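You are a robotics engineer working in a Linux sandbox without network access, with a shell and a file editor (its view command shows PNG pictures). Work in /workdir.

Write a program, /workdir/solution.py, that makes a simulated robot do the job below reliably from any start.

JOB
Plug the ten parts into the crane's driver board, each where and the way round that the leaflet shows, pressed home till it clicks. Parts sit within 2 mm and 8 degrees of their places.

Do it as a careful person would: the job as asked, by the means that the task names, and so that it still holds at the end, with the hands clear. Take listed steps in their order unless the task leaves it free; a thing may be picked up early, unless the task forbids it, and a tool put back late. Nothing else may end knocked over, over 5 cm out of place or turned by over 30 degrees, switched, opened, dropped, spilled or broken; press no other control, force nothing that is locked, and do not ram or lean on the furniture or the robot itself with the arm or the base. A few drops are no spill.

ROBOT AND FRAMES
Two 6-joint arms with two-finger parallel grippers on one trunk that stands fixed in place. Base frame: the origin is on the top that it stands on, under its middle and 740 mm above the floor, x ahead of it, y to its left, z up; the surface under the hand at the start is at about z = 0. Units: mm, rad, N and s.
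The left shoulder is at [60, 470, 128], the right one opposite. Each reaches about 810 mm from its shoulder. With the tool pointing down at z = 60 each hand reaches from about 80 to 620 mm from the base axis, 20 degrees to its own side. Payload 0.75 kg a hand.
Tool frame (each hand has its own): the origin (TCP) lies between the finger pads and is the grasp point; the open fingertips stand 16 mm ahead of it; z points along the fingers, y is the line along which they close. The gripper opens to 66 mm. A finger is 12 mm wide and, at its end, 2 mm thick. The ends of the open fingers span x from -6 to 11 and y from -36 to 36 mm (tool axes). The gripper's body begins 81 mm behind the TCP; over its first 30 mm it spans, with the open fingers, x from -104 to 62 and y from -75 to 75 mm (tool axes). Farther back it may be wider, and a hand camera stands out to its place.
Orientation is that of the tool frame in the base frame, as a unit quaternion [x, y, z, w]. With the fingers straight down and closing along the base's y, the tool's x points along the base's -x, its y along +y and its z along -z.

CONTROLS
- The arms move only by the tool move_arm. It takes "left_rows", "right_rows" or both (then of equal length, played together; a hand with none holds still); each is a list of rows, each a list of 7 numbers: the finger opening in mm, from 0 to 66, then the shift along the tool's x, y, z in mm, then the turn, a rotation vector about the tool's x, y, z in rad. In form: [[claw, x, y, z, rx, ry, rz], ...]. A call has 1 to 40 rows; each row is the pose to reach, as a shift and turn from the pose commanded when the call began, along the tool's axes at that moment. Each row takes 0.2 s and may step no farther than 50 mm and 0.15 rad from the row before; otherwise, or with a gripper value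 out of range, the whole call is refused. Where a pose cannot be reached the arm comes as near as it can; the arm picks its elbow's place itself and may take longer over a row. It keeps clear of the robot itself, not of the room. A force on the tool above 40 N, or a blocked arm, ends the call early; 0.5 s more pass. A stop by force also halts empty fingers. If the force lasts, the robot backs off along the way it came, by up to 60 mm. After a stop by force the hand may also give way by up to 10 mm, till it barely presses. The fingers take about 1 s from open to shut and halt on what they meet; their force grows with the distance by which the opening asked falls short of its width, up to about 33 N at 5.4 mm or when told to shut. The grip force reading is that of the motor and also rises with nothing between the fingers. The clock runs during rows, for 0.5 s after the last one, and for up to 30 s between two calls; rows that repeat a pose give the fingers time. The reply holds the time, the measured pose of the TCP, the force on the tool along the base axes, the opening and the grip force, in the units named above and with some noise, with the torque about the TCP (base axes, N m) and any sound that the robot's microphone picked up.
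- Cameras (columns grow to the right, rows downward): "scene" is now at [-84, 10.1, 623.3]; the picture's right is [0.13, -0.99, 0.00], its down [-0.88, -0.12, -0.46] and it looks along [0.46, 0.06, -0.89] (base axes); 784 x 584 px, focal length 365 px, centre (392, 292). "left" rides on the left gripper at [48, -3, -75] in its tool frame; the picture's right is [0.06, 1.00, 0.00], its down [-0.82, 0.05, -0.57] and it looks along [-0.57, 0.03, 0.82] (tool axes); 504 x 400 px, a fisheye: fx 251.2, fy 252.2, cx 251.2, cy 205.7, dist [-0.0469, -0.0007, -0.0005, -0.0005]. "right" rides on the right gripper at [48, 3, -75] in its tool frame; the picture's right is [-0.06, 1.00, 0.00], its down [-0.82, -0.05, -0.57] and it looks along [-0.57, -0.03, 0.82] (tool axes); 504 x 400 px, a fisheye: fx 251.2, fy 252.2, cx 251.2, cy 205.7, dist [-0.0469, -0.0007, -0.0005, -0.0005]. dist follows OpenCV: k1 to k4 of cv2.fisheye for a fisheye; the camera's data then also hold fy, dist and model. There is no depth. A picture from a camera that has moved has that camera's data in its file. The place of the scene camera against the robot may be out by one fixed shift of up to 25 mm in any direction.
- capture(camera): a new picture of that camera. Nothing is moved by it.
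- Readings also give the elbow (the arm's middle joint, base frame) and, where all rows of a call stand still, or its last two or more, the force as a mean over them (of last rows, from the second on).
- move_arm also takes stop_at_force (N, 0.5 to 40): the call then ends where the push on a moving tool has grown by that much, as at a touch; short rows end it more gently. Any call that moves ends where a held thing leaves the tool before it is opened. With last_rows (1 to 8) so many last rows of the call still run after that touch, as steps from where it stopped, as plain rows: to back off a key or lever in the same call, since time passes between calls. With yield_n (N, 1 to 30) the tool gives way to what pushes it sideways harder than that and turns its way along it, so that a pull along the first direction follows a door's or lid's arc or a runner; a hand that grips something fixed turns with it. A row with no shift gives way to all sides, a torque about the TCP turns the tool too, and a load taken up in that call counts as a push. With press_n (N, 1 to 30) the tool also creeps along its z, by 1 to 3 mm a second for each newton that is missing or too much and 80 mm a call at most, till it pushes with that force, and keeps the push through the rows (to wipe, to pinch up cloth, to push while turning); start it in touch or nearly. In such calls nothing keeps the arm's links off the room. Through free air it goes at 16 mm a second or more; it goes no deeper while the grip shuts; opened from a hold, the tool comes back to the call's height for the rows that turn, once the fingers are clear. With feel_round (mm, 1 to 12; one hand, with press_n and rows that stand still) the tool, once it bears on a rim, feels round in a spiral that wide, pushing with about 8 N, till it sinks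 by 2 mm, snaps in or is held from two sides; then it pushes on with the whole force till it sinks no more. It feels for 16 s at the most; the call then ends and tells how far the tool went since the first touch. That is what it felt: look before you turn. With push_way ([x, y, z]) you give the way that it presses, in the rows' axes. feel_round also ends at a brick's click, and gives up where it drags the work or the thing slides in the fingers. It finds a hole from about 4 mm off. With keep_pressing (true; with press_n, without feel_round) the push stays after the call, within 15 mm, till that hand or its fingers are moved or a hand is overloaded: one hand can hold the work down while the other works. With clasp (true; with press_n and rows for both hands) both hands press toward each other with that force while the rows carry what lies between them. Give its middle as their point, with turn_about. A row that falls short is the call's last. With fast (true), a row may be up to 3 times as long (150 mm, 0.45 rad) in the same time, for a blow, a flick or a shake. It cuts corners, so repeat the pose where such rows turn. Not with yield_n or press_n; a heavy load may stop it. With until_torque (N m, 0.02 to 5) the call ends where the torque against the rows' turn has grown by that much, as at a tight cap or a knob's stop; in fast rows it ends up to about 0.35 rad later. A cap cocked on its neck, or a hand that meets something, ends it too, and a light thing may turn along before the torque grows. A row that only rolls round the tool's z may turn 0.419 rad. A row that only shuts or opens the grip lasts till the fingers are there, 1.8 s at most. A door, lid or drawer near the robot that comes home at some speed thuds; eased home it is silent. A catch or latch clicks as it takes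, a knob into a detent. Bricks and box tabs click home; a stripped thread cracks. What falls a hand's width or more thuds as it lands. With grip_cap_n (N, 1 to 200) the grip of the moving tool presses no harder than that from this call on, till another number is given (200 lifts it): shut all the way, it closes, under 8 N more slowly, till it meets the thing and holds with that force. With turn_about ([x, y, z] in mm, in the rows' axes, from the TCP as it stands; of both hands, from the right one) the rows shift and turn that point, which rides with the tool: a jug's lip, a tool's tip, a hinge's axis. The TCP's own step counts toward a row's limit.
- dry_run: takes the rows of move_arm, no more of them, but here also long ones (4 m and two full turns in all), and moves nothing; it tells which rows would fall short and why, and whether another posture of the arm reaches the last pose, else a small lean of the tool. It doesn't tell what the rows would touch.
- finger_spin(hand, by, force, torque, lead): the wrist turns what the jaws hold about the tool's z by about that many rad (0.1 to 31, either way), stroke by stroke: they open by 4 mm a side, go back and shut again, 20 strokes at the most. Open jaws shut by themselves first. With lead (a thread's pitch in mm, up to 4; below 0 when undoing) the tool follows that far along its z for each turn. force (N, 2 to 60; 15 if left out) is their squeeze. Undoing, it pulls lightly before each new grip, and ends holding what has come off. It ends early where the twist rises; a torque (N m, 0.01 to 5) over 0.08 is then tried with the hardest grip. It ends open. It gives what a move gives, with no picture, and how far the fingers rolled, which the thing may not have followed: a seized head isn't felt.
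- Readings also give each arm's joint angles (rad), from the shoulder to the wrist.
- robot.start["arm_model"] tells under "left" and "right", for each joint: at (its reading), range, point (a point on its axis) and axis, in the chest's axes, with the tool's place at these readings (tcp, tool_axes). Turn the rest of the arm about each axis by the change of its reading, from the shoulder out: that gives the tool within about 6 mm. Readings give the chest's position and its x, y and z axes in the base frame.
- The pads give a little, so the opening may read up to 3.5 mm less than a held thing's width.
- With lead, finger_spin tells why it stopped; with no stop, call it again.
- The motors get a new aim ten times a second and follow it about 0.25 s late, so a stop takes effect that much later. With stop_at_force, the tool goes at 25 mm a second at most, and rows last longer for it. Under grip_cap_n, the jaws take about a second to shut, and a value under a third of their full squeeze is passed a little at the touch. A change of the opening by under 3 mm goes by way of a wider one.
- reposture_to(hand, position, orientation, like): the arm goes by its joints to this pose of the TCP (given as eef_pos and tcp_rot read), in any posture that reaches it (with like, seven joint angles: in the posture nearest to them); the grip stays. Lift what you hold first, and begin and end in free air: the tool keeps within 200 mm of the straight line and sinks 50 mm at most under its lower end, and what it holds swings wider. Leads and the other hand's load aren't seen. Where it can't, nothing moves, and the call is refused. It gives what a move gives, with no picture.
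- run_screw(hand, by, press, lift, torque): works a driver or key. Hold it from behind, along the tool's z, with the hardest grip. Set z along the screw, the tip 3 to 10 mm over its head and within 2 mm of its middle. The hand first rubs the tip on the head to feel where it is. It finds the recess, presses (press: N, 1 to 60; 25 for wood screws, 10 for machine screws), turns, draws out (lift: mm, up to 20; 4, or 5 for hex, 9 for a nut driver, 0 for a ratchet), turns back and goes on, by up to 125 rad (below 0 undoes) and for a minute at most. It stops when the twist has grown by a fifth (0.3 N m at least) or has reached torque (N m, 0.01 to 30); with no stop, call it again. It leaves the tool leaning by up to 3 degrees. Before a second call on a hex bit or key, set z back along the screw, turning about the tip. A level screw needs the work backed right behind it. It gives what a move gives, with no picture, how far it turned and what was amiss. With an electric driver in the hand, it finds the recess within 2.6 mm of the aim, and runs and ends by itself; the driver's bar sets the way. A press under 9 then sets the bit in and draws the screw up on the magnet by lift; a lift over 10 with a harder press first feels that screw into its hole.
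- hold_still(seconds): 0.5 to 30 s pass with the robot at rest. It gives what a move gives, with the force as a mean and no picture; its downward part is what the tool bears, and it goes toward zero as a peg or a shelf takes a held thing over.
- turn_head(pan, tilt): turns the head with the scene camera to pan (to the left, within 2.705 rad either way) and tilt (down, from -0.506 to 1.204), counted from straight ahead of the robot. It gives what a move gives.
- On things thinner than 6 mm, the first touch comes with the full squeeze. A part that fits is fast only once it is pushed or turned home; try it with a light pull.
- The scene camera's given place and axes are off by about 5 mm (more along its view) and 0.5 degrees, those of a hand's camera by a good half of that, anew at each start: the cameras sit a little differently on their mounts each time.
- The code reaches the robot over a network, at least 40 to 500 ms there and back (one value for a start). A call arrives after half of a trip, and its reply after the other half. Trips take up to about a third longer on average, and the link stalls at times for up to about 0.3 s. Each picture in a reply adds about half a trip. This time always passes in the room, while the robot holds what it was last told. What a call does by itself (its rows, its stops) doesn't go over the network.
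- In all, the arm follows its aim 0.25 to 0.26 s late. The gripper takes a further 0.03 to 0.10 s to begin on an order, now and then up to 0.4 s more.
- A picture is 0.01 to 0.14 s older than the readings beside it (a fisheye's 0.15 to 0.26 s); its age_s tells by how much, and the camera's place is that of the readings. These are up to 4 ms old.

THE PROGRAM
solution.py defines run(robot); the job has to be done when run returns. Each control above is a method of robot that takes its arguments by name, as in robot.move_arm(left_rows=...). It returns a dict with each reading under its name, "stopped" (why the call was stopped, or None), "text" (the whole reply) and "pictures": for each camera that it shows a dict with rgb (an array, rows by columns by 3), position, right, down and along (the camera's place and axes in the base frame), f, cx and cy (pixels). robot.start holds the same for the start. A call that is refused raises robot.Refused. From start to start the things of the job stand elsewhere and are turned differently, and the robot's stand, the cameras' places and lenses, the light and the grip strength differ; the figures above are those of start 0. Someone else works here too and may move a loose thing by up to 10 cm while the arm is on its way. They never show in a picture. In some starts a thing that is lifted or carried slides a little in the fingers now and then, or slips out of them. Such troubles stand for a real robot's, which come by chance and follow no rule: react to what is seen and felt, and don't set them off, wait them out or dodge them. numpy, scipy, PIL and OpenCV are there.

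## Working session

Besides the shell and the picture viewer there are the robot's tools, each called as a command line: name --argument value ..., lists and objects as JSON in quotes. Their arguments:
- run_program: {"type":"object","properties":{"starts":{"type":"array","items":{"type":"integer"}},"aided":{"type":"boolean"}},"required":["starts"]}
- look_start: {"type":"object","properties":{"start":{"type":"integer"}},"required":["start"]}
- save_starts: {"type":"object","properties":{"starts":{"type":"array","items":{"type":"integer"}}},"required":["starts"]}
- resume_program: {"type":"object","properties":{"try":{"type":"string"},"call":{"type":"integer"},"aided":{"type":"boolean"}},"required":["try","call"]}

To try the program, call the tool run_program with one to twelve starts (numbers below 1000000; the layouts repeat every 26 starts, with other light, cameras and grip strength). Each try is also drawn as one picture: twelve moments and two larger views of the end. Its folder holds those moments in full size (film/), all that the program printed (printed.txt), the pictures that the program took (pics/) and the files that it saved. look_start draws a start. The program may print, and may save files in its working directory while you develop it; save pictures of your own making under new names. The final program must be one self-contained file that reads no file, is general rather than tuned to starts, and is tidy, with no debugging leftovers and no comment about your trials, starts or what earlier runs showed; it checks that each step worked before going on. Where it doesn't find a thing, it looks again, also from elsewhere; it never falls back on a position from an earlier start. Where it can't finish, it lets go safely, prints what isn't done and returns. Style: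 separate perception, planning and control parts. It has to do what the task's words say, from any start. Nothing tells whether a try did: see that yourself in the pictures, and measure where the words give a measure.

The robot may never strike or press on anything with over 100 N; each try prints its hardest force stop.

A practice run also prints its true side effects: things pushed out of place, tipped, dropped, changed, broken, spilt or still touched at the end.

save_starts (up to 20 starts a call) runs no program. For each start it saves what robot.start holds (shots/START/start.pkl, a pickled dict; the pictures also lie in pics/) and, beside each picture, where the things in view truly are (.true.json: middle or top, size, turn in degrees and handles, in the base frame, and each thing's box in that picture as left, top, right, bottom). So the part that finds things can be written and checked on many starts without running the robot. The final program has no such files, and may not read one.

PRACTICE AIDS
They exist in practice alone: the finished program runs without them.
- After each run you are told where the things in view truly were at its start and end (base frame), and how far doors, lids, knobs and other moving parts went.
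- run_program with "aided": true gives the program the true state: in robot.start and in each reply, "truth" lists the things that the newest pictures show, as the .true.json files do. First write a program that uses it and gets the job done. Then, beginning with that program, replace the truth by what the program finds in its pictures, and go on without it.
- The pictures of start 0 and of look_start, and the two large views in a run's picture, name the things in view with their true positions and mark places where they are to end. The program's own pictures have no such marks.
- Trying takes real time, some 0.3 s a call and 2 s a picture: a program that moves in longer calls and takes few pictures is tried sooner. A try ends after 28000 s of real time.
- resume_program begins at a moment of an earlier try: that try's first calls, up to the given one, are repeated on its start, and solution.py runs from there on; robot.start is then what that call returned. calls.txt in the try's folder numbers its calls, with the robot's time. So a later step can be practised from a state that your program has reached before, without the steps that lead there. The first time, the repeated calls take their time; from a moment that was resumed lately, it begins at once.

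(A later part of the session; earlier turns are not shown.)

```bash
cd /workdir && cat src/00_head.py src/10_shapes.py src/11_board_model.py
```

```text
"""Plug the ten parts into the crane's driver board, in the leaflet's order.

The file has five parts:
  geometry     small helpers for poses
  models       the shapes of the parts, the board and the hand, and the arm's kinematics
  perception   finding the board, the parts and the fingers in pictures; calibration
  planning     clearance checks, grasps, and regrasps for parts that lie the wrong way
  control      arm motion, picking, placing, plugging, and the job as a whole
Lengths are in mm and angles in rad. A pose is a 4 x 4 matrix; `a_in_b` maps a's points to b.
"""
import base64
import heapq
import itertools
import zlib
from dataclasses import dataclass, field

import cv2
import numpy as np
from scipy.spatial.transform import Rotation

cv2.setNumThreads(1)

# ======================================================================================
# Geometry
# ======================================================================================

DEG = np.pi / 180
EYE = np.eye(3)
X, Y, Z = EYE


def rot(vector):
    """The rotation matrix of a rotation vector."""
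    return cv2.Rodrigues(np.asarray(vector, float))[0]


def rotvec(matrix):
    return Rotation.from_matrix(matrix[:3, :3]).as_rotvec()


def turn_angle(a, b):
    """The angle between the orientations of two poses or rotation matrices."""
    return np.arccos(np.clip((np.sum(a[:3, :3] * b[:3, :3]) - 1) / 2, -1, 1))


def pose(turn=EYE, shift=(0, 0, 0)):
    out = np.eye(4)
    out[:3, :3], out[:3, 3] = turn, shift
    return out


def invert(frame):
    return pose(frame[:3, :3].T, -frame[:3, :3].T @ frame[:3, 3])


def apply(frame, points):
    return np.asarray(points) @ frame[:3, :3].T + frame[:3, 3]


def shifted(frame, shift):
    return pose(frame[:3, :3], frame[:3, 3] + shift)


def nudge(step):
    """The pose of a six-vector: shift, then rotation vector."""
    return pose(rot(step[3:6]), step[:3])


def difference(a, b):
    """The six-vector that takes pose a to pose b, in a's axes."""
    step = invert(a) @ b
    return np.r_[step[:3, 3], rotvec(step)]


def norm(vectors):
    return np.sqrt(np.sum(np.square(vectors), -1))


def unit(vectors):
    return vectors / (norm(vectors)[..., None] + 1e-12)


def swing(a, b):
    """The least rotation that takes direction a to direction b."""
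    axis = np.cross(a, b)
    if norm(axis) < 1e-6:
        axis = 1e-9 * np.cross(a, EYE[np.argmin(np.abs(a))])
    return rot(axis / norm(axis) * np.arctan2(norm(axis), a @ b))


def heading(vector):
    return np.arctan2(vector[1], vector[0])


def wrap(angle):
    return (angle + np.pi) % (2 * np.pi) - np.pi


def box_corners(low, high):
    return np.array(list(itertools.product(*zip(low, high))), float)


def box_distance(points, low, high):
    """Signed distance from points to an axis-aligned box."""
    beyond = np.maximum(low - points, points - high)
    return norm(np.maximum(beyond, 0)) + np.minimum(beyond.max(-1), 0)


def peak_offset(before, at, after):
    """Where between its neighbours a sampled maximum lies."""
    return np.clip(0.5 * (before - after) / np.minimum(before - 2 * at + after, -1e-9), -1, 1)


def hidden_by(points, eye, lows, highs):
    """Which points have one of the axis-aligned boxes between them and the eye."""
    rate = 1 / (eye - points + 1e-9).T[:, None]
    first = (np.transpose(lows)[..., None] - points.T[:, None]) * rate
    second = (np.transpose(highs)[..., None] - points.T[:, None]) * rate
    enter = np.maximum(np.minimum(first, second).max(0), 0)
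    leave = np.minimum(np.maximum(first, second).min(0), 1)
    return np.any(enter < leave, 0)


# ======================================================================================
# Models
# ======================================================================================

# ---- The parts (z up from the tips of the pins, x and y as the board's when plugged in) ----

AIR, BODY, RIBS, DARK, METAL, PINS, TAB = range(7)  # how a piece looks; BODY is the part's own colour


class Piece:
    """A box or an upright cylinder. One with no thickness is a mark on another's face."""

    def __init__(self, look, size, heights, at=(0, 0), round_=False):
        self.look = look
        self.low = np.r_[np.subtract(at, np.divide(size, 2)), heights[0]]
        self.high = np.r_[np.add(at, np.divide(size, 2)), heights[1]]
        self.round = round_
        self.flat = bool(np.any(self.low == self.high))
        self.facing = None
        if round_:
            angles = np.linspace(0, 2 * np.pi, 12 if size[0] < 8 else 36, endpoint=False)
            ring = np.c_[np.cos(angles), np.sin(angles)]
        else:
            ring = np.array([(1, 1), (-1, 1), (-1, -1), (1, -1)])
        self.ring = at + ring * size / 2
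        self.corners = np.array([(*xy, z) for z in heights for xy in self.ring])

    def edges(self):
        """Each edge as its ends, and for both faces at it their normal and their extent."""
        bottom, top = np.split(self.corners, 2)
        rise = top[0] - bottom[0]
        for i in range(len(top)):
            side, before = top[i] - top[i - 1], top[i - 1] - top[i - 2]
            out = unit(np.cross(side, Z))
            inward = -out * (self.high - self.low)
            yield top[i - 1], top[i], Z, out, inward, -rise, False
            if rise[2] > 0:
                yield bottom[i - 1], bottom[i], -Z, out, inward, rise, False
                yield bottom[i - 1], top[i - 1], unit(np.cross(before, Z)), out, -before, side, self.round


class Shape:
    """A part's pieces, with points along their edges for fitting it to pictures."""

    def __init__(self, pieces, spacing=1.2):
        self.pieces = pieces
        self.solids = [p for p in pieces if not p.flat]
        self.corners = np.concatenate([p.corners for p in self.solids])
        self.low, self.high = self.corners.min(0), self.corners.max(0)
        self.centre = (self.low + self.high) / 2
        self.radius = norm(self.corners - self.centre).max()
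        self.levels = sorted({p.low[2] for p in self.solids})
        rows = []
        for index, piece in enumerate(pieces):
            if piece.flat:
                piece.facing = (piece.low == piece.high) * np.sign(piece.low - self.centre)
            for a, b, *faces, smooth in piece.edges() if piece.look != PINS else ():
                if piece.flat:
                    faces = [piece.facing, 0 * Z, 0 * Z, 0 * Z]
                count = int(round(norm(b - a) / spacing + 0.3 * piece.round))
                for share in (np.arange(count) + 0.5) / max(count, 1):
                    rows.append(np.r_[a + share * (b - a), unit(b - a), np.ravel(faces), smooth, index])
        rows = np.array(rows)
        rows = rows[np.unique(rows[:, :3].round(3), axis=0, return_index=True)[1]]
        self.points, self.along = rows[:, :3], rows[:, 3:6]
        self.normals, self.extents = rows[:, 6:12].reshape(-1, 2, 3), rows[:, 12:18].reshape(-1, 2, 3)
        self.smooth, self.owner = rows[:, 18] > 0, rows[:, 19].astype(int)
        boxes = [p for p in self.solids if p.look != PINS and not p.round]
        self.blocks = (np.reshape([p.low + 0.02 for p in boxes], (-1, 3)),
                       np.reshape([p.high - 0.02 for p in boxes], (-1, 3)))

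    def visible_edges(self, eye):
        """The edge points seen from the eye, and which of their two faces are."""
        front = np.einsum("nfk,nk->nf", self.normals, eye - self.points) > 0
        index = np.flatnonzero(front.any(1) & ~(self.smooth & front.all(1)))
        index = index[~hidden_by(self.points[index], eye, *self.blocks)]
        return index, front[index]

    def far_to_near(self, eye):
        level = np.searchsorted(self.levels, eye[2]) - 1
        solids = sorted(self.solids, reverse=True, key=lambda p: (
            abs(self.levels.index(p.low[2]) - level), np.hypot(*(p.low + p.high - 2 * eye)[:2])))
        return solids + [p for p in self.pieces if p.flat and p.facing @ (eye - p.low) > 0]


def module_pieces(size, pin_row, *on_top):
    length, offset = pin_row
    return [Piece(PINS, (length, 1), (0, 6.2), (0, -offset)), Piece(PINS, (length, 1), (0, 6.2), (0, offset)),
            Piece(DARK, np.subtract(size, 1), (6.2, 11.8)), Piece(BODY, size, (11.8, 14)), *on_top]


def plug_pieces(poles):
    pieces = [Piece(BODY, (5.08 * poles - 0.2, 9.7), (0, 5.8)), Piece(BODY, (5.08 * poles + 2.7, 13.7), (5.8, 20.7))]
    for x in 5.08 * (np.arange(poles) - (poles - 1) / 2):
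        pieces.append(Piece(METAL, (3.5, 3.5), (21.3, 21.3), (x, 0), round_=True))
        pieces += [Piece(DARK, (3.4, 0), (9.8, 14.2), (x, y)) for y in (-7, 7)]
    return pieces


@dataclass(eq=False)
class Kind:
    """A sort of part."""
    name: str
    shape: Shape
    tint: tuple  # of its body, see tint()
    turns: int  # in how many ways round it looks and fits the same
    ups: tuple  # its axes that may point up when it lies about
    girth: tuple  # its widths along x and y where it is gripped
    holds: tuple  # the heights at which the fingers may end, the best first


ANY_SIDE = (Z, -Z, X, -X, Y, -Y)
PROCESSOR = Kind("processor module", Shape(module_pieces(
    (44, 20), (38, 7.62), Piece(METAL, (7.5, 7.6), (14, 18.2), (-18.7, 0)),
    Piece(DARK, (9, 9), (14, 15.2), (2.5, 0)), Piece(METAL, (4.1, 4.1), (14, 15.7), (15, 0)))),
    (-0.3, -0.45), 1, ANY_SIDE, (44, 20), (8, 10))
AMPLIFIER = Kind("amplifier module", Shape(module_pieces(
    (22, 17), (18, 6.35), Piece(METAL, (12, 12.1), (14, 23.3), (-3, 0)),
    Piece(METAL, (4.8, 5.6), (14, 17.5), (7.5, 0)))),
    (0.72, 0.0), 1, ANY_SIDE, (22, 17), (8, 10, 12))
DISPLAY = Kind("display module", Shape(module_pieces(
    (38, 26), (20, 10.16), Piece(DARK, (33.8, 15.8), (14, 16.5), (0, -3)),
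    Piece(TAB, (16.1, 5), (14, 16.5), (0, 9.5)))),
    (0.35, -0.62), 1, ANY_SIDE, (38, 26), (8, 10))
FUSE = Kind("flat fuse", Shape([
    Piece(METAL, (5.1, 0.7), (0, 5.9), (-4.9, 0)), Piece(METAL, (5.1, 0.7), (0, 5.9), (4.9, 0)),
    Piece(BODY, (18.6, 4.7), (5.9, 18.9))]),
    (0.2, 0.65), 2, (Y, -Z, X), (19, 5), (13.5,))
SHORT_PLUG = Kind("short terminal plug", Shape(plug_pieces(2)),
                  (-0.62, 0.5), 2, (Z, -Z, X, Y), (13.2, 14), (11, 14))
LONG_PLUG = Kind("long terminal plug", Shape(plug_pieces(5)),
                 (-0.62, 0.5), 2, (Z, -Z, X, Y), (28.4, 14), (11, 14))
RELAY = Kind("plug-in relay", Shape([
    Piece(PINS, (1, 20), (0, 6), (-4, 0)), Piece(PINS, (1, 20), (0, 6), (4, 0)),
    Piece(BODY, (13.7, 27.6), (6, 27.9))]),
    (0.5, 0.33), 2, (Z, -Z, X, Y), (14, 28), (14, 19))
KNOB = Kind("speed knob", Shape([
    Piece(RIBS, (18.6, 18.6), (0, 10), round_=True), Piece(BODY, (17.7, 17.7), (10, 15.8), round_=True),
    Piece(DARK, (6.6, 6.6), (0, 0), round_=True)]),
    (0.02, -0.02), 12, (Z, -Z, X), (19, 19), (6, 9))
KINDS = (PROCESSOR, AMPLIFIER, DISPLAY, FUSE, SHORT_PLUG, LONG_PLUG, RELAY, KNOB)


# ---- The board (x along its print, z up from the printed face) -------------------------

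BOARD_TOP = 19.0  # over the table
BOARD_HALF = np.array([95.0, 60.0])
PLATE = (np.array([-110.0, -75.0, -BOARD_TOP]), np.array([110.0, 75.0, -10.0]))
PRINT_SCALE = 4  # pixels per mm
PRINTED_WORDS = (  # one bit per pixel, deflated
    "eNrtnb9uG7kWxg+XF+EWC3PLLQxzH2HLFIa4j3IfwaULYTiCCpV6BD9KKKhwue3tQq2KlKGRIjRC8eyhNrb+BQvM7MxF"
    "ivMzUlCOPw0PPx6SMwMSgGEYhmEYhmEYhmEYhmEYhmEYhmEYhmEYhmEYhmEYhmEY5rshy6KwBShg2+HVBS7oB2GL3oUx"
    "5Nc4R/SICdMIwcFtFojRIY4jvylQMLniMJ/+RuYB5F1AIGWbDZbT31CLy1b/S3kTXUuRseQfPLt69DLog51k/fopYCeD"
    "6WKjpcAXiWd/KLEVSfujcgGPM+xkMFKluKwRqYHDmamoV6hw/D/bZ9xg7Na2mDUZ84+22DPrUG2sPIiJrLzDiB2Dj0lh"
    "cI+h0WdWcR7MLB538GAxNt3kFSaJ0W6Tk2cXRrVRm6MaNSIabG1HZ2IWu2QC4sOZvCkg41GNLCQKo/Ed5XGWbhX12/dn"
    "1iEtkY/kjZ9SVXXsGHvM0ytJ9V5cODOCK8cebuQWVUfjoynXEqJCefaHgrKQKcethCLiI3aKDvnt75hTcji7LrKSxhP5"
    "FUU/D5fvQOFxjtMhywHlbXscMJFkKjCgPJnwONKZujgl7qHU39hQu+4rt+Tid9itaf+xQwewR3nuhlysqfcNNOZX4x/3"
    "ojdQ3bvolpL/aZyPIE87KTXtbCh5cBFEhNEwpP3bePLCA8MwzHfPZFC132/Oym7AVCja/5r2tOyGHCTC3em0NtzZIReZ"
    "d3f6ZHi8iyYP2ZDxdEC2NPMdUJ7k0tmywww5Iidaj56W9YC3P2gifXM+sR5QXhXQ5+UB5WkWrdrT8pDyAr30J+UwpDyk"
    "KE6Mn6MecoJ0fytOnDm91WFA+WsNJzdrbrUeMulcSX+yZLlSjzigvKL16HGw34jPOKR14O7sNuITDtm2cNGPBA/ZDMMw"
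    "DMMwDMMw/18kwtfHPZKWfCYonO2Xfna//vt7Veii6nsHTaHHDBO4l/VRls0aV5jfCu9SfSTqinqAu/rCQNtX/gkRbDsR"
    "a0xgUeEGsdBiudQnc64+SJ5iMX0faCnMWJ+S29lmL7/AiIhton8Kk8UtholD3fclFonZYTTRhIQA5sM6gdPoMy6DTMUs"
    "njHeWFCh9JTPV3aedNJxSvI6CKqCxNA4GWWyerbbJWNaGW0/eZFBr7Kin4lrQUXIYGYUFQdJJv3om9LopRex702oXGte"
    "H3da4+uLOw60z9laaESW22AboxcBUt+bUA3I1EhyO7VfK9DbP1XIEwqIEUV8SZbU1xka1VPegqjvwPjqwQguGZzvitba"
    "6xZhR186X68oWMuezjQtVPlosRq/PnNeYVEfF0H5/dtDC/8Uar/qKU9BddgiXXU1/v6Jc/26dZTBeos4Dy66orHnLTQV"
    "qDN56pjvUvW22ZLxKQ/5RG4J5h2uoo2WulhPeRkpItT79TLX93PUc+27rQtTkVTUDxioU5Dxn1Nf4/9g6strj+tSu47Y"
    "kfEXwVA/SoKMv4pTlXQr0rRnznT6jw0ll88bpFYWbSmgZ1FHcj80eh3SRGZyZep7397ih9DY+ZfoyHziuVCgfVZJPWew"
    "y02YkP8pgFPVs9tq/BTMA+yieSTrIBpch4lIglIyNUrUum0E5okMfXNmjOoRJvd6TQOLo4wfgqZc4fYZ/149ekufauh7"
    "c5c8Jzz85xfh9xdMXexX2V7v359C/4tYeV2Hmd6vHZjX6zK5vr9n49dUfXiTQfZM9wzDMAzDMAzDMAzDMAzDMAzDMAzD"
    "MAzDMAzDMAzDMAzDMAzDMAzDMAzDMAzDMAzD/HtUCyKNJ2/qPh6y67aurp7a8/vFx1MA/b9DUbZgipzjuut+I7jBrb+/"
    "/HgBGsPbl6Lw1wbnHzB03RCkbtcTbi8//uAVpsn1i3y4qfucYDAdr96lqYs3l/KfgvITe/VSTvphlrBuZ9NR/seJzZen"
    "SbmnKIN+t3wpNxrb7Ap03VFjAjemXO7yYWMSUR6OnrJL9NZi23VHDQN6WaS/tOEU6uFfL99r6gZLDzbBfVf5ekrPRZVV"
    "acD5w/kumppVv18g3HaT1y2FYHZRZVF3m4ru1eZ0DVF9XKHvuP++CgI/h8veTnEx3r7aXJJt5OdgYse9XkQUdPGX+884"
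    "9DoctqsSyRbxJcrUdYum8nOB3HxDPqqgDkcDJYMiJShd91ByOIVvnADkKBhR7l7lpwp9bn5zXY1vcEL/Lj62iKssDtW6"
    "lVvMFl3XE2wUXp0c93QwesQ4fU0XN2JTdybDtmPOrwlZXsqrbJJN129eyxDr7mrYdjQ+WPjmaRJvz8PwsylCYvvTWOOV"
    "THWPLoZhGOZ7Yz9GjHG27X70Sm5T9BOOdHgcTdsQlzvMI8ovMuI48rLKz7PFcYIvqvwKzWCnAF7McetM6P1YbVvPtk3u"
    "I460lKYZG80KP+XxrPMxmycso8nPio4jOhNGNP5+9bVFHMn4gH+CqRv8jpQxradJrR1N/is/AcMwDMMwDDMkfwGZSmby")
WORD_PATCHES = [(62, 28), (74, 28), (-76, 26), (-41, 26), (26, 18), (-6, 18), (-76, 4), (-63, 4),
                (-49, 4), (-36, 4), (-22, 4), (-8, 4), (17, -44), (27, -44), (-60, -44),
                (-12, -44), (48, -52)]
PRINTED_DOTS = [
    (15.39, 53.87), (38.84, 52.27), (-27.20, 49.92), (11.01, 48.49), (39.97, 48.22),
    (7.55, 32.83), (-51.81, 25.21), (-56.47, 24.70), (5.08, 20.08), (-77.78, 19.46),
    (-40.18, 17.80), (-85.37, 16.14), (-13.70, 14.65), (12.06, 12.18), (-29.60, 9.57),
    (28.65, 8.43), (-53.85, -3.72), (20.18, -6.76), (-31.15, -10.21), (-29.81, -17.83),
    (42.37, -21.97), (-28.58, -30.27), (-33.08, -31.63)]


@dataclass(eq=False)
class Socket:
    """A place on the board. The socket is a block of that size, with its mouth on top."""
    label: str
    kind: Kind
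    at: tuple
    size: tuple
    mouth: float = 7.0
    depth: float = 6.0

    def seat(self, lift=0.0):
        """The pose on the board of a part that is home, or so far above."""
        return pose(shift=(*self.at, self.mouth - self.depth + lift))

    def block(self):
        half = np.divide(self.size, 2)
        return pose(shift=(*self.at, 0)), np.r_[-half, 0], np.r_[half, self.mouth]


SOCKETS = (  # in the leaflet's order
    Socket("CPU", PROCESSOR, (-60, -28), (42.4, 20.4)),
    Socket("SLEW", AMPLIFIER, (-12, -28), (22, 18)),
    Socket("HOIST", AMPLIFIER, (22, -28), (22, 18)),
    Socket("display", DISPLAY, (66, 0), (24.4, 25.6)),
    Socket("FUSE", FUSE, (-42, 42), (20, 7.5)),
    Socket("5 V", SHORT_PLUG, (-76, 42), (14.2, 14.2)),
    Socket("SERVOS", LONG_PLUG, (68, 44), (29.4, 14.2)),
    Socket("K1", RELAY, (-6, 36), (13.2, 24.4)),
    Socket("K2", RELAY, (26, 36), (13.2, 24.4)),
    Socket("SPEED", KNOB, (68, -42), (6, 6), 16.5, 9.5))


# ---- Other things on the table ---------------------------------------------------------

MAT_HALF, MAT_TOP = np.array([115.0, 110.0]), 6.0
LEAFLET_LEAN = 33 * DEG
WOOD_CHROMA, MAT_CHROMA = np.array([0.205, 0.34]), np.array([0.255, 0.02])  # see chroma()
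```

```bash
cd /workdir && cat src/12_arm_model.py src/13_hand_model.py src/20_picture.py src/21_table.py
```

```text
# ---- The arm -------------------------------------------------------------------------

TOOL_DOWN = np.diag([-1.0, 1.0, -1.0])


class Kinematics:
    """A six-joint arm with a ball wrist. Its roll joints count anticlockwise on both arms."""

    def __init__(self, start, side):
        model = {key: np.array(value) for key, value in start["arm_model"][side].items()}
        used = [0, 1, 3, 4, 5, 6]
        shoulder, elbow, wrist = model["point"][[1, 3, 5]]
        self.shoulder = shoulder + start["chest position"]
        self.upper, self.fore = norm(elbow - shoulder), norm(wrist - elbow)
        self.hand = norm(model["tcp"] - wrist)
        self.crank = np.arcsin((elbow - shoulder) @ np.cross(model["axis"][1], Z) / self.upper)
        self.crank -= model["at"][1]
        self.low, self.high = model["range"][used].T + np.array([[0.08], [-0.08]])
        self.low[2], self.low[4] = self.crank + 0.42, 0.3  # keep off the two singular postures

    def links(self, q):
        """Elbow, wrist and tool pose at the joint angles q."""
        turn = rot(Z * q[0])
        lean = q[1] + self.crank
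        elbow = self.shoulder + turn @ [self.upper * np.sin(lean), 0, self.upper * np.cos(lean)]
        turn = turn @ rot(Y * (q[1] + q[2]))
        wrist = elbow + turn[:, 2] * self.fore
        turn = turn @ rot(Z * q[3]) @ rot(Y * q[4]) @ rot(Z * q[5])
        return elbow, wrist, pose(turn, wrist + turn[:, 2] * self.hand)

    def forward(self, q):
        return self.links(q)[2]

    def inverse(self, tool):
        """Joint angles with the elbow up; the arm is straight where the pose is too far."""
        wrist = tool[:3, 3] - self.hand * tool[:3, 2] - self.shoulder
        cosine = (wrist @ wrist - self.upper ** 2 - self.fore ** 2) / (2 * self.upper * self.fore)
        bend = np.arccos(np.clip(cosine, -1, 1))
        lean = np.arctan2(norm(wrist[:2]), wrist[2])
        lean -= np.arctan2(self.fore * np.sin(bend), self.upper + self.fore * np.cos(bend))
        rest = (rot(Z * heading(wrist)) @ rot(Y * (lean + bend))).T @ tool[:3, :3]
        return np.array([heading(wrist), lean - self.crank, bend + self.crank, heading(rest[:, 2]),
                         np.arccos(np.clip(rest[2, 2], -1, 1)), np.arctan2(rest[2, 1], -rest[2, 0])])

    def allows(self, q):
        return bool(np.all(q > self.low) and np.all(q < self.high))


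# ---- The hand (in the tool's frame) ----------------------------------------------------

FINGER_TIP = np.array([3.0, 0.0, 15.8])  # midway between the ends of the fingers
FINGER_CUTS = np.array([  # z; least and most x; inner and outer y, beyond half the opening
    (-81, -36, 30, 7.5, 30), (-55, -30, 29, 7, 29.5), (-42, -24.3, 21, 5.8, 27),
    (-30, -19.7, 18.3, 4.6, 22), (15.8, -2.2, 8.2, 0, 1.5)])
HAND_BLOCKS = (((36, -12, -95), (62, 12, -68)), ((-40, -75, -115), (40, 75, -81)),
               ((-104, -35, -130), (-40, 35, -83)), ((-50, -45, -235), (50, 45, -115)))
WIDE_OPEN = 66.0


def finger_sections(opening, levels):
    """The corners of both fingers' sections at those z (2 x levels x 4 x 3)."""
    back, front, inner, outer = (np.interp(levels, FINGER_CUTS[:, 0], cut) for cut in FINGER_CUTS.T[1:])
    one = np.array([(x, y + opening / 2, levels) for x in (back, front) for y in (inner, outer)])
    return one.transpose(2, 0, 1) * np.reshape([(1, 1, 1), (1, -1, 1)], (2, 1, 1, 3))


def box_surface(low, high, spacing):
    grid = np.array(list(itertools.product(*(
        np.linspace(a, b, int(np.ceil((b - a) / spacing)) + 1) for a, b in zip(low, high)))))
    return grid[box_distance(grid, np.array(low), np.array(high)) > -1e-6]


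HAND_BODY = np.concatenate([box_surface(low, high, 22) for low, high in HAND_BLOCKS])


def hand_points(opening):
    """Points on the hand's surface, and the room that each should be left."""
    corners = finger_sections(opening, FINGER_TIP[2] - np.r_[0:24:4, 24:96:9])
    fingers = np.concatenate([corners, (corners[:, :, :2] + corners[:, :, 2:]) / 2], 2).reshape(-1, 3)
    points = np.concatenate([fingers, HAND_BODY])
    return points, np.interp(norm(points - FINGER_TIP), (20, 110, 200), (0.5, 7, 15))


# ======================================================================================
# Perception
# ======================================================================================

def chroma(rgb):
    """The logarithms of red over green and of green over blue."""
    return -np.diff(np.log(np.asarray(rgb, np.float32) + 4))


def white_balance(rgb):
    """The gains that take a camera's colour cast out, going by the wood that it shows."""
    chromas = chroma(rgb[(rgb.max(2) < 248) & (rgb[..., 1] > 60)])
    cast = np.zeros(2)
    for reach in (0.16, 0.13, 0.13, 0.13):
        near = chromas[norm(chromas - WOOD_CHROMA - cast) < reach]
        if len(near) > 2000:
            cast = np.median(near, axis=0) - WOOD_CHROMA
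    gains = np.exp([-cast[0], 0, cast[1]])
    return gains / gains.max()


class Picture:
    """One picture with its lens. `pose` is the best known pose of the camera."""

    def __init__(self, data, gains=1.0):
        self.rgb = np.rint(data["rgb"] * gains).astype(np.uint8)
        self.burnt = data["rgb"][..., 0] > 247
        self.focal = np.array([data["f"], data.get("fy", data["f"])])
        self.centre = np.array([data["cx"], data["cy"]])
        self.bend = np.r_[np.array(data["dist"])[::-1], 1] if data.get("model") == "fisheye" else None
        axes = np.array([data["right"], data["down"], data["along"]]).T
        self.read_pose = pose(rot(rotvec(axes)), data["position"])
        self.pose = self.read_pose
        self.hidden = np.zeros(self.rgb.shape[:2], np.uint8)  # where the own fingers are

    def pixels(self, points):
        """Where points in the camera's frame show."""
        if self.bend is None:
            return points[..., :2] / np.maximum(points[..., 2:], 1e-3) * self.focal + self.centre
        off_axis = norm(points[..., :2]) + 1e-9
        angle = np.arctan2(off_axis, points[..., 2])
        scale = angle * np.polyval(self.bend, np.minimum(angle, 1.5) ** 2) / off_axis
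        return points[..., :2] * scale[..., None] * self.focal + self.centre

    def rays(self, pixels):
        """The directions of pixels in the camera's frame."""
        flat = (np.asarray(pixels, float) - self.centre) / self.focal
        radius = norm(flat)
        angle = np.arctan(radius)
        if self.bend is not None:
            for _ in range(7):
                angle = radius / np.polyval(self.bend, angle ** 2)
        return np.concatenate([unit(flat) * np.sin(angle)[..., None], np.cos(angle)[..., None]], -1)

    def on_level(self, pixels, height):
        """Where the rays of pixels meet the level plane at that height."""
        rays = self.rays(pixels) @ self.pose[:3, :3].T
        return self.pose[:3, 3] + rays * (height - self.pose[2, 3]) / np.minimum(rays[..., 2:], -1e-3)

    def shows(self, pixels, border=2):
        """Which pixels lie inside the picture's frame and circle, and clear of the fingers."""
        size = np.array(self.rgb.shape[1::-1])
        inside = np.all((pixels > border) & (pixels < size - 1 - border), -1)
        if self.bend is not None:
            inside &= norm((pixels - self.centre) / self.focal) < 0.97
        at = np.clip(np.rint(pixels), 0, size - 1).astype(int)
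        return inside & (self.hidden[at[..., 1], at[..., 0]] == 0)

    def motion(self, thing_in_camera, points):
        """Pixels of a thing's points, and how they move with a nudge of the thing (n x 2 x 6)."""
        seen = apply(thing_in_camera, points)
        pixels = self.pixels(seen)
        slide = (self.pixels(seen[:, None] + 0.01 * thing_in_camera[:3, :3].T) - pixels[:, None]) * 100
        slide = slide.transpose(0, 2, 1)
        return pixels, np.concatenate([slide, np.cross(points[:, None], slide)], 2)


def sample(image, pixels, how=cv2.INTER_LINEAR):
    """Image values at an (n x m x 2) array of pixels."""
    return cv2.remap(image, pixels.astype(np.float32), None, how, borderMode=cv2.BORDER_REPLICATE)


# ---- The table as a whole --------------------------------------------------------------

def tint(rgb):
    """Red less green and green less blue, as shares of the brightness."""
    rgb = np.asarray(rgb, np.float32)
    return -np.diff(rgb) / (rgb.max(-1, keepdims=True) + 8)


def ramp(values, zero, one):
    return np.clip((values - zero) / (one - zero), 0, 1)


def disc(diameter):
    return cv2.getStructuringElement(cv2.MORPH_ELLIPSE, (int(diameter) | 1,) * 2)


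def opened(mask, diameter):
    return cv2.morphologyEx(mask.astype(np.uint8), cv2.MORPH_OPEN, disc(diameter)) > 0


def grown(mask, diameter):
    return cv2.dilate(mask.astype(np.uint8), disc(diameter)) > 0


def patches(mask, least=1):
    """The connected patches of a mask with at least so many cells, the largest first."""
    _, labels, stats, _ = cv2.connectedComponentsWithStats(mask.astype(np.uint8))
    sizes = stats[1:, cv2.CC_STAT_AREA]
    return (labels == label + 1 for label in np.argsort(-sizes) if sizes[label] >= least)


class TableView:
    """A picture flattened onto the table: what is wood, what is mat, and what lies on them."""

    CELL = 2.0
    HUES = {  # per kind: the middle and half width of its hue in degrees, least saturation, area
        PROCESSOR: (220, 22, 0.2, 650), AMPLIFIER: (0, 16, 0.3, 170), DISPLAY: (282, 28, 0.17, 400),
        FUSE: (53, 11, 0.15, 250), SHORT_PLUG: (120, 42, 0.18, 250), LONG_PLUG: (120, 42, 0.18, 400),
        RELAY: (24, 11, 0.5, 700)}

    def __init__(self, picture, low=(-30, -560), high=(730, 560), height=8.0):
        xs, ys = (np.arange(a, b, self.CELL) for a, b in zip(low, high))
        self.picture = picture
        self.places = np.stack(np.broadcast_arrays(xs[:, None], ys[None], height), -1)
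        pixels = picture.pixels(apply(invert(picture.pose), self.places))
        self.seen = picture.shows(pixels)
        self.rgb = sample(cv2.GaussianBlur(picture.rgb, (0, 0), 0.6), pixels)
        self.hue, self.saturation, value = cv2.split(cv2.cvtColor(self.rgb.astype(np.float32), cv2.COLOR_RGB2HSV))
        self.chroma = chroma(self.rgb)
        red, yellow = np.moveaxis(self.chroma, 2, 0)
        burnt = sample(picture.burnt.astype(np.float32), pixels) > 0.2
        wooden = self.seen & (np.abs(yellow - 0.38) < 0.22) & (red < 0.4) & ((red > 0.08) | burnt)
        self.light = value / (np.median(value[wooden]) if wooden.mean() > 0.05 else np.percentile(value, 75) + 1)
        self.wood = wooden & (self.light > 0.45)
        self.pale = self.seen & (np.abs(yellow - 0.04) < 0.12) & (np.abs(red - 0.15) < 0.25) & (self.light > 0.72)
        self.pink = self.seen & (np.abs(yellow - 0.04) < 0.12) & (np.abs(red - 0.27) < 0.12) & (self.light > 0.55)
        self.bulky = opened(~self.wood & ~self.pink & ~(self.pale & burnt), 50 / self.CELL)
        around = cv2.medianBlur(self.rgb, 35)
        unlike_around = ramp(norm(self.chroma - chroma(around)), 0.04, 0.12)
        unlike_table = ramp(box_distance(self.chroma, np.array([0.2, 0.0]), np.array([0.28, 0.42])), 0.07, 0.14)
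        self.odd = np.maximum(unlike_around * unlike_table, ramp(value / (around.max(2) + 1.0), 0.65, 0.5))
        self.odd *= self.seen & ~grown(self.bulky, 3)

    def covered_by(self, block, margin=0.0):
        frame, low, high = block
        return box_distance(apply(invert(frame), self.places)[..., :2], low[:2], high[:2]) < margin

    def changed_since(self, earlier):
        """How much each cell has changed since an earlier picture of the same camera."""
        pixels = self.picture.pixels(apply(invert(self.picture.pose), self.places))
        before = sample(cv2.GaussianBlur(earlier.rgb, (0, 0), 0.6), pixels).astype(np.float32)
        before *= np.median((self.rgb[self.wood] + 1.0) / (before[self.wood] + 1), axis=0)
        return ramp(norm(self.rgb - before), 18, 40) * self.seen

    def _area(self, share, spread):
        """The square mm of a map's cells round each cell."""
        return cv2.GaussianBlur(share.astype(np.float32), (0, 0), spread / self.CELL) * 2 * np.pi * spread ** 2

    def _coloured(self, kind):
        hue, half, least, _ = self.HUES[kind]
        return (ramp(np.abs((self.hue - hue + 180) % 360 - 180), half + 3, half - 3)
                * ramp(self.saturation, least, least + 0.12))

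    def likeness(self, kind, odd):
        """For each cell how much it looks like the middle of such a part, from 0 to about 1."""
        def compact(share, full):
            spread = 0.35 * np.sqrt(full) + 2
            return np.tanh(2.5 * (self._area(odd * share, spread) - self._area(odd * share, 2.5 * spread) / 4) / full)

        def rivals(*kinds):
            return self._area(odd * sum(map(self._coloured, kinds)), 11) / 120

        dark = ramp(self.light, 0.6, 0.45) * ramp(self.saturation, 0.6, 0.45)
        if kind is KNOB:
            grey = ramp(self.saturation, 0.2, 0.12) * ramp(self.light, 0.35, 0.5) * ramp(self.light, 1.25, 1.0)
            return compact(grey, 400) - rivals(PROCESSOR, AMPLIFIER, DISPLAY) - self._area(self.light < 0.35, 14) / 300
        likeness = compact(self._coloured(kind), self.HUES[kind][3])
        if kind in (SHORT_PLUG, LONG_PLUG):
            size = cv2.dilate(self._area(odd * self._coloured(kind), 18), disc(15))
            likeness *= 1 - 0.5 * (ramp(size, 200, 500) if kind is SHORT_PLUG else ramp(size, 500, 200))
        elif kind is AMPLIFIER:  # from below it is dark
            likeness = np.maximum(likeness, 0.6 * compact(dark, 350)) - rivals(DISPLAY, PROCESSOR, LONG_PLUG)
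            likeness -= np.maximum(rivals(RELAY) - 0.5, 0) / 2
        elif kind is FUSE:  # the display has a yellow tab
            likeness -= rivals(DISPLAY)
        return likeness

    def sightings(self, kind, odd, least=0.15):
        """Places where such a part may lie, with their likeness, the likeliest first."""
        likeness = self.likeness(kind, odd)
        peaks = (likeness >= cv2.dilate(likeness, disc(24 / self.CELL))) & (likeness > least)
        return sorted(zip(self.places[peaks], likeness[peaks]), key=lambda sighting: -sighting[1])

    def _box_round(self, mask, height, inset=0.0):
        centre, size, angle = cv2.minAreaRect(self.places[mask][:, :2].astype(np.float32))
        half = np.maximum(np.divide(size, 2) - inset, 2)
        return pose(rot(Z * angle * DEG), (*centre, 0)), np.r_[-half, 0], np.r_[half, height]

    def small_things(self, odd):
        """Boxes round the small things that stand out."""
        return [self._box_round(patch, 26, 2) for patch in patches(opened(odd > 0.6, 3), 110 / self.CELL ** 2)]

    def heap(self):
        """Boxes for the blue cloth, which is highest in its middle."""
        blue = opened((np.abs(self.hue - 208) < 22) & (self.saturation > 0.25), 22 / self.CELL)
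        cloth = next(patches(blue, 5000 / self.CELL ** 2), blue & False)
        inside = cv2.distanceTransform(cloth.astype(np.uint8), cv2.DIST_L2, 3) * self.CELL
        some = np.s_[::12, ::12]
        return cloth, [(pose(shift=(*place[:2], 0)), np.array([-12, -12, 0]), np.array([12, 12, min(1.6 * depth, 90)]))
                       for place, depth in zip(self.places[some].reshape(-1, 3), inside[some].ravel()) if depth > 12]

    def mat(self):
        """The pose of the pink mat's top, or None."""
        for mask in (self.pink | self.pale, self.pink):
            for patch in patches(opened(mask, 16 / self.CELL), 2 * MAT_HALF.prod() / self.CELL ** 2):
                frame, _, half = self._box_round(patch, 0)
                if np.abs(half[:2] - MAT_HALF).max() < 16:
                    return frame @ pose(rot(Z * 90 * DEG * (half[1] > half[0])), Z * MAT_TOP)
        return None

    def leaflet(self, elsewhere):
        """The cells that the leaflet hides, and the leaflet as a slab that leans back from its foot."""
        paper = grown(opened(self.pale & ~self.pink & ~elsewhere, 8 / self.CELL), 3)
        patch = next(patches(paper & (self.places[..., 0] > 380) & (self.places[..., 0] < 660)), paper)
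        columns = np.flatnonzero(patch.any(0))
        foot = self.places[patch.argmax(0)[columns], columns, :2]
        if len(foot) < 100:
            return patch & False, []
        votes = []
        for yaw in np.arange(-15, 15.1, 0.5) * DEG:
            ahead, aside = (foot @ rot(Z * yaw)[:2, :2]).T
            on_line = np.abs(ahead - np.median(ahead)) < 3
            votes.append((on_line.sum(), yaw, np.median(ahead), aside[on_line].min(initial=0), aside[on_line].max(initial=0)))
        _, yaw, ahead, right, left = max(votes)
        frame = pose(rot(Z * yaw)) @ pose(shift=(ahead + 4, 0, 0))
        ahead, aside, _ = np.moveaxis(apply(invert(frame), self.places), 2, 0)
        spread = 1 + np.maximum(ahead, 0) / 900
        hidden = (ahead > -8) & (aside > right * spread - 8) & (aside < left * spread + 8)
        return hidden, [(frame @ pose(rot(Y * LEAFLET_LEAN)), np.array([0, right, 0]), np.array([40, left, 330]))]
```

```bash
cd /workdir && cat src/22_board.py src/23_calibration.py
```

```text
# ---- The board -----------------------------------------------------------------------

class BoardFinder:
    """Measures the board's pose in a picture by its white print."""

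    MARGIN = 30  # mm round the board in flattened views

    def __init__(self):
        width, height = (2 * BOARD_HALF * PRINT_SCALE + 1).astype(int)
        bits = np.unpackbits(np.frombuffer(zlib.decompress(base64.b64decode(PRINTED_WORDS)), np.uint8))
        ink = np.pad(bits[:width * height].reshape(height, width), self.MARGIN * PRINT_SCALE)
        ink = ink.astype(np.float32)
        rows, columns = np.indices(ink.shape)
        for column, row in self._cell(np.array(PRINTED_DOTS)):
            ink += 0.8 * np.clip(PRINT_SCALE + 0.5 - np.hypot(columns - column, rows - row), 0, 1)
        self.ink = cv2.GaussianBlur(ink, (0, 0), 1.8)
        self.marks = ([(np.array(at, float), (7, 3.5)) for at in WORD_PATCHES]
                      + [(np.array(at), (2.5, 2.5)) for at in PRINTED_DOTS])

    def _cell(self, points):
        return (points * [1, -1] + BOARD_HALF + self.MARGIN) * PRINT_SCALE

    @staticmethod
    def _flatten(picture, grey, board_in_camera, centre, half, scale=PRINT_SCALE):
        """The bright strokes of a piece of the board, as seen from straight above."""
        xs, ys = (np.arange(-round(h * scale), round(h * scale) + 1) / scale for h in half)
        grid = np.stack(np.broadcast_arrays(centre[0] + xs[None], centre[1] - ys[:, None], 0), -1)
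        flat = sample(grey, picture.pixels(apply(board_in_camera, grid)), cv2.INTER_CUBIC)
        return cv2.morphologyEx(flat, cv2.MORPH_TOPHAT, np.ones((int(5 * scale) | 1,) * 2, np.uint8))

    def _match(self, picture, grey, board_in_camera, marks, reach, least):
        """Board points, their pixels and their match scores."""
        found = []
        for at, half in marks:
            size = tuple(2 * round(h * PRINT_SCALE) + 1 for h in half)
            template = cv2.getRectSubPix(self.ink, size, tuple(self._cell(at)))
            flat = self._flatten(picture, grey, board_in_camera, at, np.add(half, reach))
            scores = cv2.matchTemplate(flat, template, cv2.TM_CCOEFF_NORMED)
            _, best, _, (i, j) = cv2.minMaxLoc(scores)
            if best > least and flat.max() > 12 and 0 < min(i, j) and max(i, j) < len(scores) - 1:
                cell = np.array([i + peak_offset(*scores[j, i - 1:i + 2]),
                                 j + peak_offset(*scores[j - 1:j + 2, i])])
                seen = at + (cell - len(scores) // 2) * [1, -1] / PRINT_SCALE
                found.append([*at, 0, *picture.pixels(apply(board_in_camera, [*seen, 0])), best])
        found = np.reshape(found, (-1, 6))
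        return found[:, :3], found[:, 3:5], found[:, 5]

    def search(self, picture, board_in_camera):
        """A rough pose near the guess, within the margin and some degrees, and its score."""
        grey = picture.rgb.min(2).astype(np.float32)
        edge = self.MARGIN * PRINT_SCALE
        template = cv2.GaussianBlur(self.ink, (0, 0), 5)[edge:-edge:PRINT_SCALE, edge:-edge:PRINT_SCALE]
        best = (-1, board_in_camera)
        for turn, depth in itertools.product(np.arange(-9, 10, 3) * DEG, (0.94, 1, 1.06)):
            guess = pose(board_in_camera[:3, :3] @ rot(Z * turn), board_in_camera[:3, 3] * depth)
            flat = self._flatten(picture, grey, guess, (0, 0), BOARD_HALF + self.MARGIN, 1)
            scores = cv2.matchTemplate(cv2.GaussianBlur(flat, (0, 0), 1), template, cv2.TM_CCOEFF_NORMED)
            _, score, _, (i, j) = cv2.minMaxLoc(scores)
            if score > best[0]:
                best = (score, guess @ pose(shift=(i - self.MARGIN, self.MARGIN - j, 0)))
        return best[1], best[0]

    def measure(self, picture, guess, doubt=(5, 3 * DEG), blocks=(), reach=6):
        """The board's pose in the camera, with the points and pixels that bear it out, or None.

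        `doubt` tells how far the camera may be from the guess, `blocks` are boxes (pose on the
        board, low corner, high corner) that may hide the print.
        """
        grey = picture.rgb.min(2).astype(np.float32)
        trust = np.repeat(0.15 / np.array(doubt), 3)
        board_in_camera = guess
        corners = np.array([[[*(at + np.multiply(half, side)), 0] for side in
                             ((-1, -1), (-1, 1), (1, -1), (1, 1), (0, 0))] for at, half in self.marks])
        for radius, least in ((reach, 0.62), (1.5, 0.7), (1, 0.75)):
            clear = picture.shows(picture.pixels(apply(board_in_camera, corners)), 0)
            for frame, low, high in blocks:
                clear &= ~hidden_by(apply(invert(frame), corners.reshape(-1, 3)),
                                    invert(board_in_camera @ frame)[:3, 3], [low], [high]).reshape(-1, 5)
            marks = [mark for mark, free in zip(self.marks, clear.all(1))
                     if free and (radius < 3.5 or mark[1][0] > 3)]
            points, pixels, scores = self._match(picture, grey, board_in_camera, marks, radius, least)
            if len(points) < 3:
                return None
            for spread in np.geomspace(2 * radius, 0.25 * radius, 7):
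                shown, motion = picture.motion(board_in_camera, points)
                miss = norm(pixels - shown)
                weight = np.repeat((scores - 0.5) * 2.5 / np.hypot(1, miss / spread), 2)
                camera = invert(board_in_camera)
                lever = np.block([[EYE, np.cross(EYE, camera[:3, 3]).T], [0 * EYE, EYE]])
                back = lever @ difference(board_in_camera, guess)
                step = np.linalg.lstsq(np.r_[motion.reshape(-1, 6) * weight[:, None], lever * trust[:, None]],
                                       np.r_[(pixels - shown).ravel() * weight, back * trust], rcond=None)[0]
                board_in_camera = board_in_camera @ nudge(step)
        good = miss < 0.5
        if good.sum() < max(4, 0.6 * len(good)):
            return None
        return board_in_camera, points[good], pixels[good]


def rough_board(picture):
    """The board's pose from the largest green patch, up to a half turn, or None."""
    red, green, blue = cv2.GaussianBlur(picture.rgb, (0, 0), 1).astype(float).transpose(2, 0, 1)
    mask = ((green > 1.35 * red + 5) & (green > 1.05 * blue)).astype(np.uint8)
    mask = cv2.morphologyEx(mask, cv2.MORPH_CLOSE, np.ones((3, 3), np.uint8))
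    outlines = cv2.findContours(mask, cv2.RETR_EXTERNAL, cv2.CHAIN_APPROX_NONE)[0]
    for outline in sorted(outlines, key=cv2.contourArea, reverse=True)[:3]:
        points = picture.on_level(outline[:, 0], BOARD_TOP)[:, :2].astype(np.float32)
        centre, size, angle = cv2.minAreaRect(points)
        if np.allclose(sorted(size, reverse=True), 2 * BOARD_HALF, atol=22):
            return pose(rot(Z * (angle + 90 * (size[1] > size[0])) * DEG), [*centre, BOARD_TOP])
    return None


# ---- Calibration -----------------------------------------------------------------------

class Calibration:
    """The true poses of a hand and its camera, from readings that are a little off.

    The errors are the six joint zeros, the seat of the arm, the mount of the camera, and where
    on the table the board was taken to lie. They are fitted to views of the board.
    """

    def __init__(self, kinematics, read_mount):
        self.kinematics, self.read_mount = kinematics, read_mount
        self.reset(np.eye(4), False)

    def reset(self, board, board_is_known):
        seat, lie = ((8, 8, 2.5, 0.008, 0.008, 0.01), (0.01, 0.01, 1e-5)) if board_is_known else (
            (5, 5, 2.5, 0.008, 0.008, 0.006), (15, 15, 0.03))
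        self.doubt = np.r_[[0.008] * 3, [0.04] * 3, seat, 4, 4, 7, [0.018] * 3, lie]
        self.first_board, self.views = board, []
        self._take(np.zeros(len(self.doubt)))

    def _take(self, errors):
        """Adopts errors, given as multiples of their doubts."""
        self.errors = errors
        self.zeros, seat, mount, lie = np.split(errors * self.doubt, [6, 12, 18])
        shoulder = pose(shift=self.kinematics.shoulder)
        self.seat = shoulder @ nudge(seat) @ invert(shoulder)
        self.mount = self.read_mount @ nudge(mount)
        self.board = self.first_board @ pose(rot(Z * lie[2]), (*lie[:2], 0))

    def tool(self, q):
        return self.seat @ self.kinematics.forward(q + self.zeros)

    def joints(self, tool):
        return self.kinematics.inverse(invert(self.seat) @ tool) - self.zeros

    def joints_of(self, picture):
        return self.kinematics.inverse(picture.read_pose @ invert(self.read_mount))

    def _rates(self, function):
        """A function of the errors, and how it changes with them."""
        errors, changed = self.errors, []
        for step in np.eye(len(errors)):
            self._take(errors + 1e-3 * step)
            changed.append(function())
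        self._take(errors)
        value = function()
        return value, np.moveaxis(changed - value, 0, -1) * 1e3

    def _misses(self):
        return np.concatenate([
            picture.pixels(apply(invert(self.tool(q) @ self.mount) @ self.board, points)) - pixels
            for q, picture, points, pixels in self.views]).ravel()

    def add_view(self, picture, points, pixels):
        """Fits the errors anew with a view of these board points. Gives the misfit in pixels."""
        self.views.append((self.joints_of(picture), picture, points, pixels))
        for _ in range(3):
            miss, rates = self._rates(self._misses)
            self._take(self.errors - np.linalg.lstsq(
                np.r_[rates * 2, np.eye(len(self.errors))], np.r_[miss * 2, self.errors], rcond=None)[0])
        return np.sqrt(np.mean(self._misses() ** 2))

    def most_telling(self, postures, count):
        """The indices of those postures whose views together tell most about the errors."""
        def seen():
            return [invert(self.tool(q) @ self.mount) @ self.board for q in postures]
        before = seen()
        rates = self._rates(lambda: np.array([difference(a, b) for a, b in zip(before, seen())]))[1]
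        blur = np.array([norm(frame[:3, 3]) / 200 for frame in before]) ** 2
        rates /= blur[:, None, None] * np.repeat([0.3, 0.003], 3)[:, None]
        gains, known, chosen = rates.transpose(0, 2, 1) @ rates, np.eye(len(self.errors)), []
        for _ in range(min(count, len(postures))):
            chosen.append(np.argmax(np.linalg.slogdet(known + gains)[1]))
            known, gains[chosen[-1]] = known + gains[chosen[-1]], 0
        return chosen


def finger_mask(picture, mount, opening):
    """Where the own fingers are in a picture from the hand."""
    mask = np.zeros(picture.rgb.shape[:2], np.uint8)
    for finger in picture.pixels(apply(invert(mount), finger_sections(opening, np.linspace(15.8, -81, 14)))):
        for near, far in zip(finger, finger[1:]):
            cv2.fillConvexPoly(mask, cv2.convexHull(np.rint(np.r_[near, far]).astype(np.int32)), 1)
    return cv2.dilate(mask, np.ones((3, 3), np.uint8))
```

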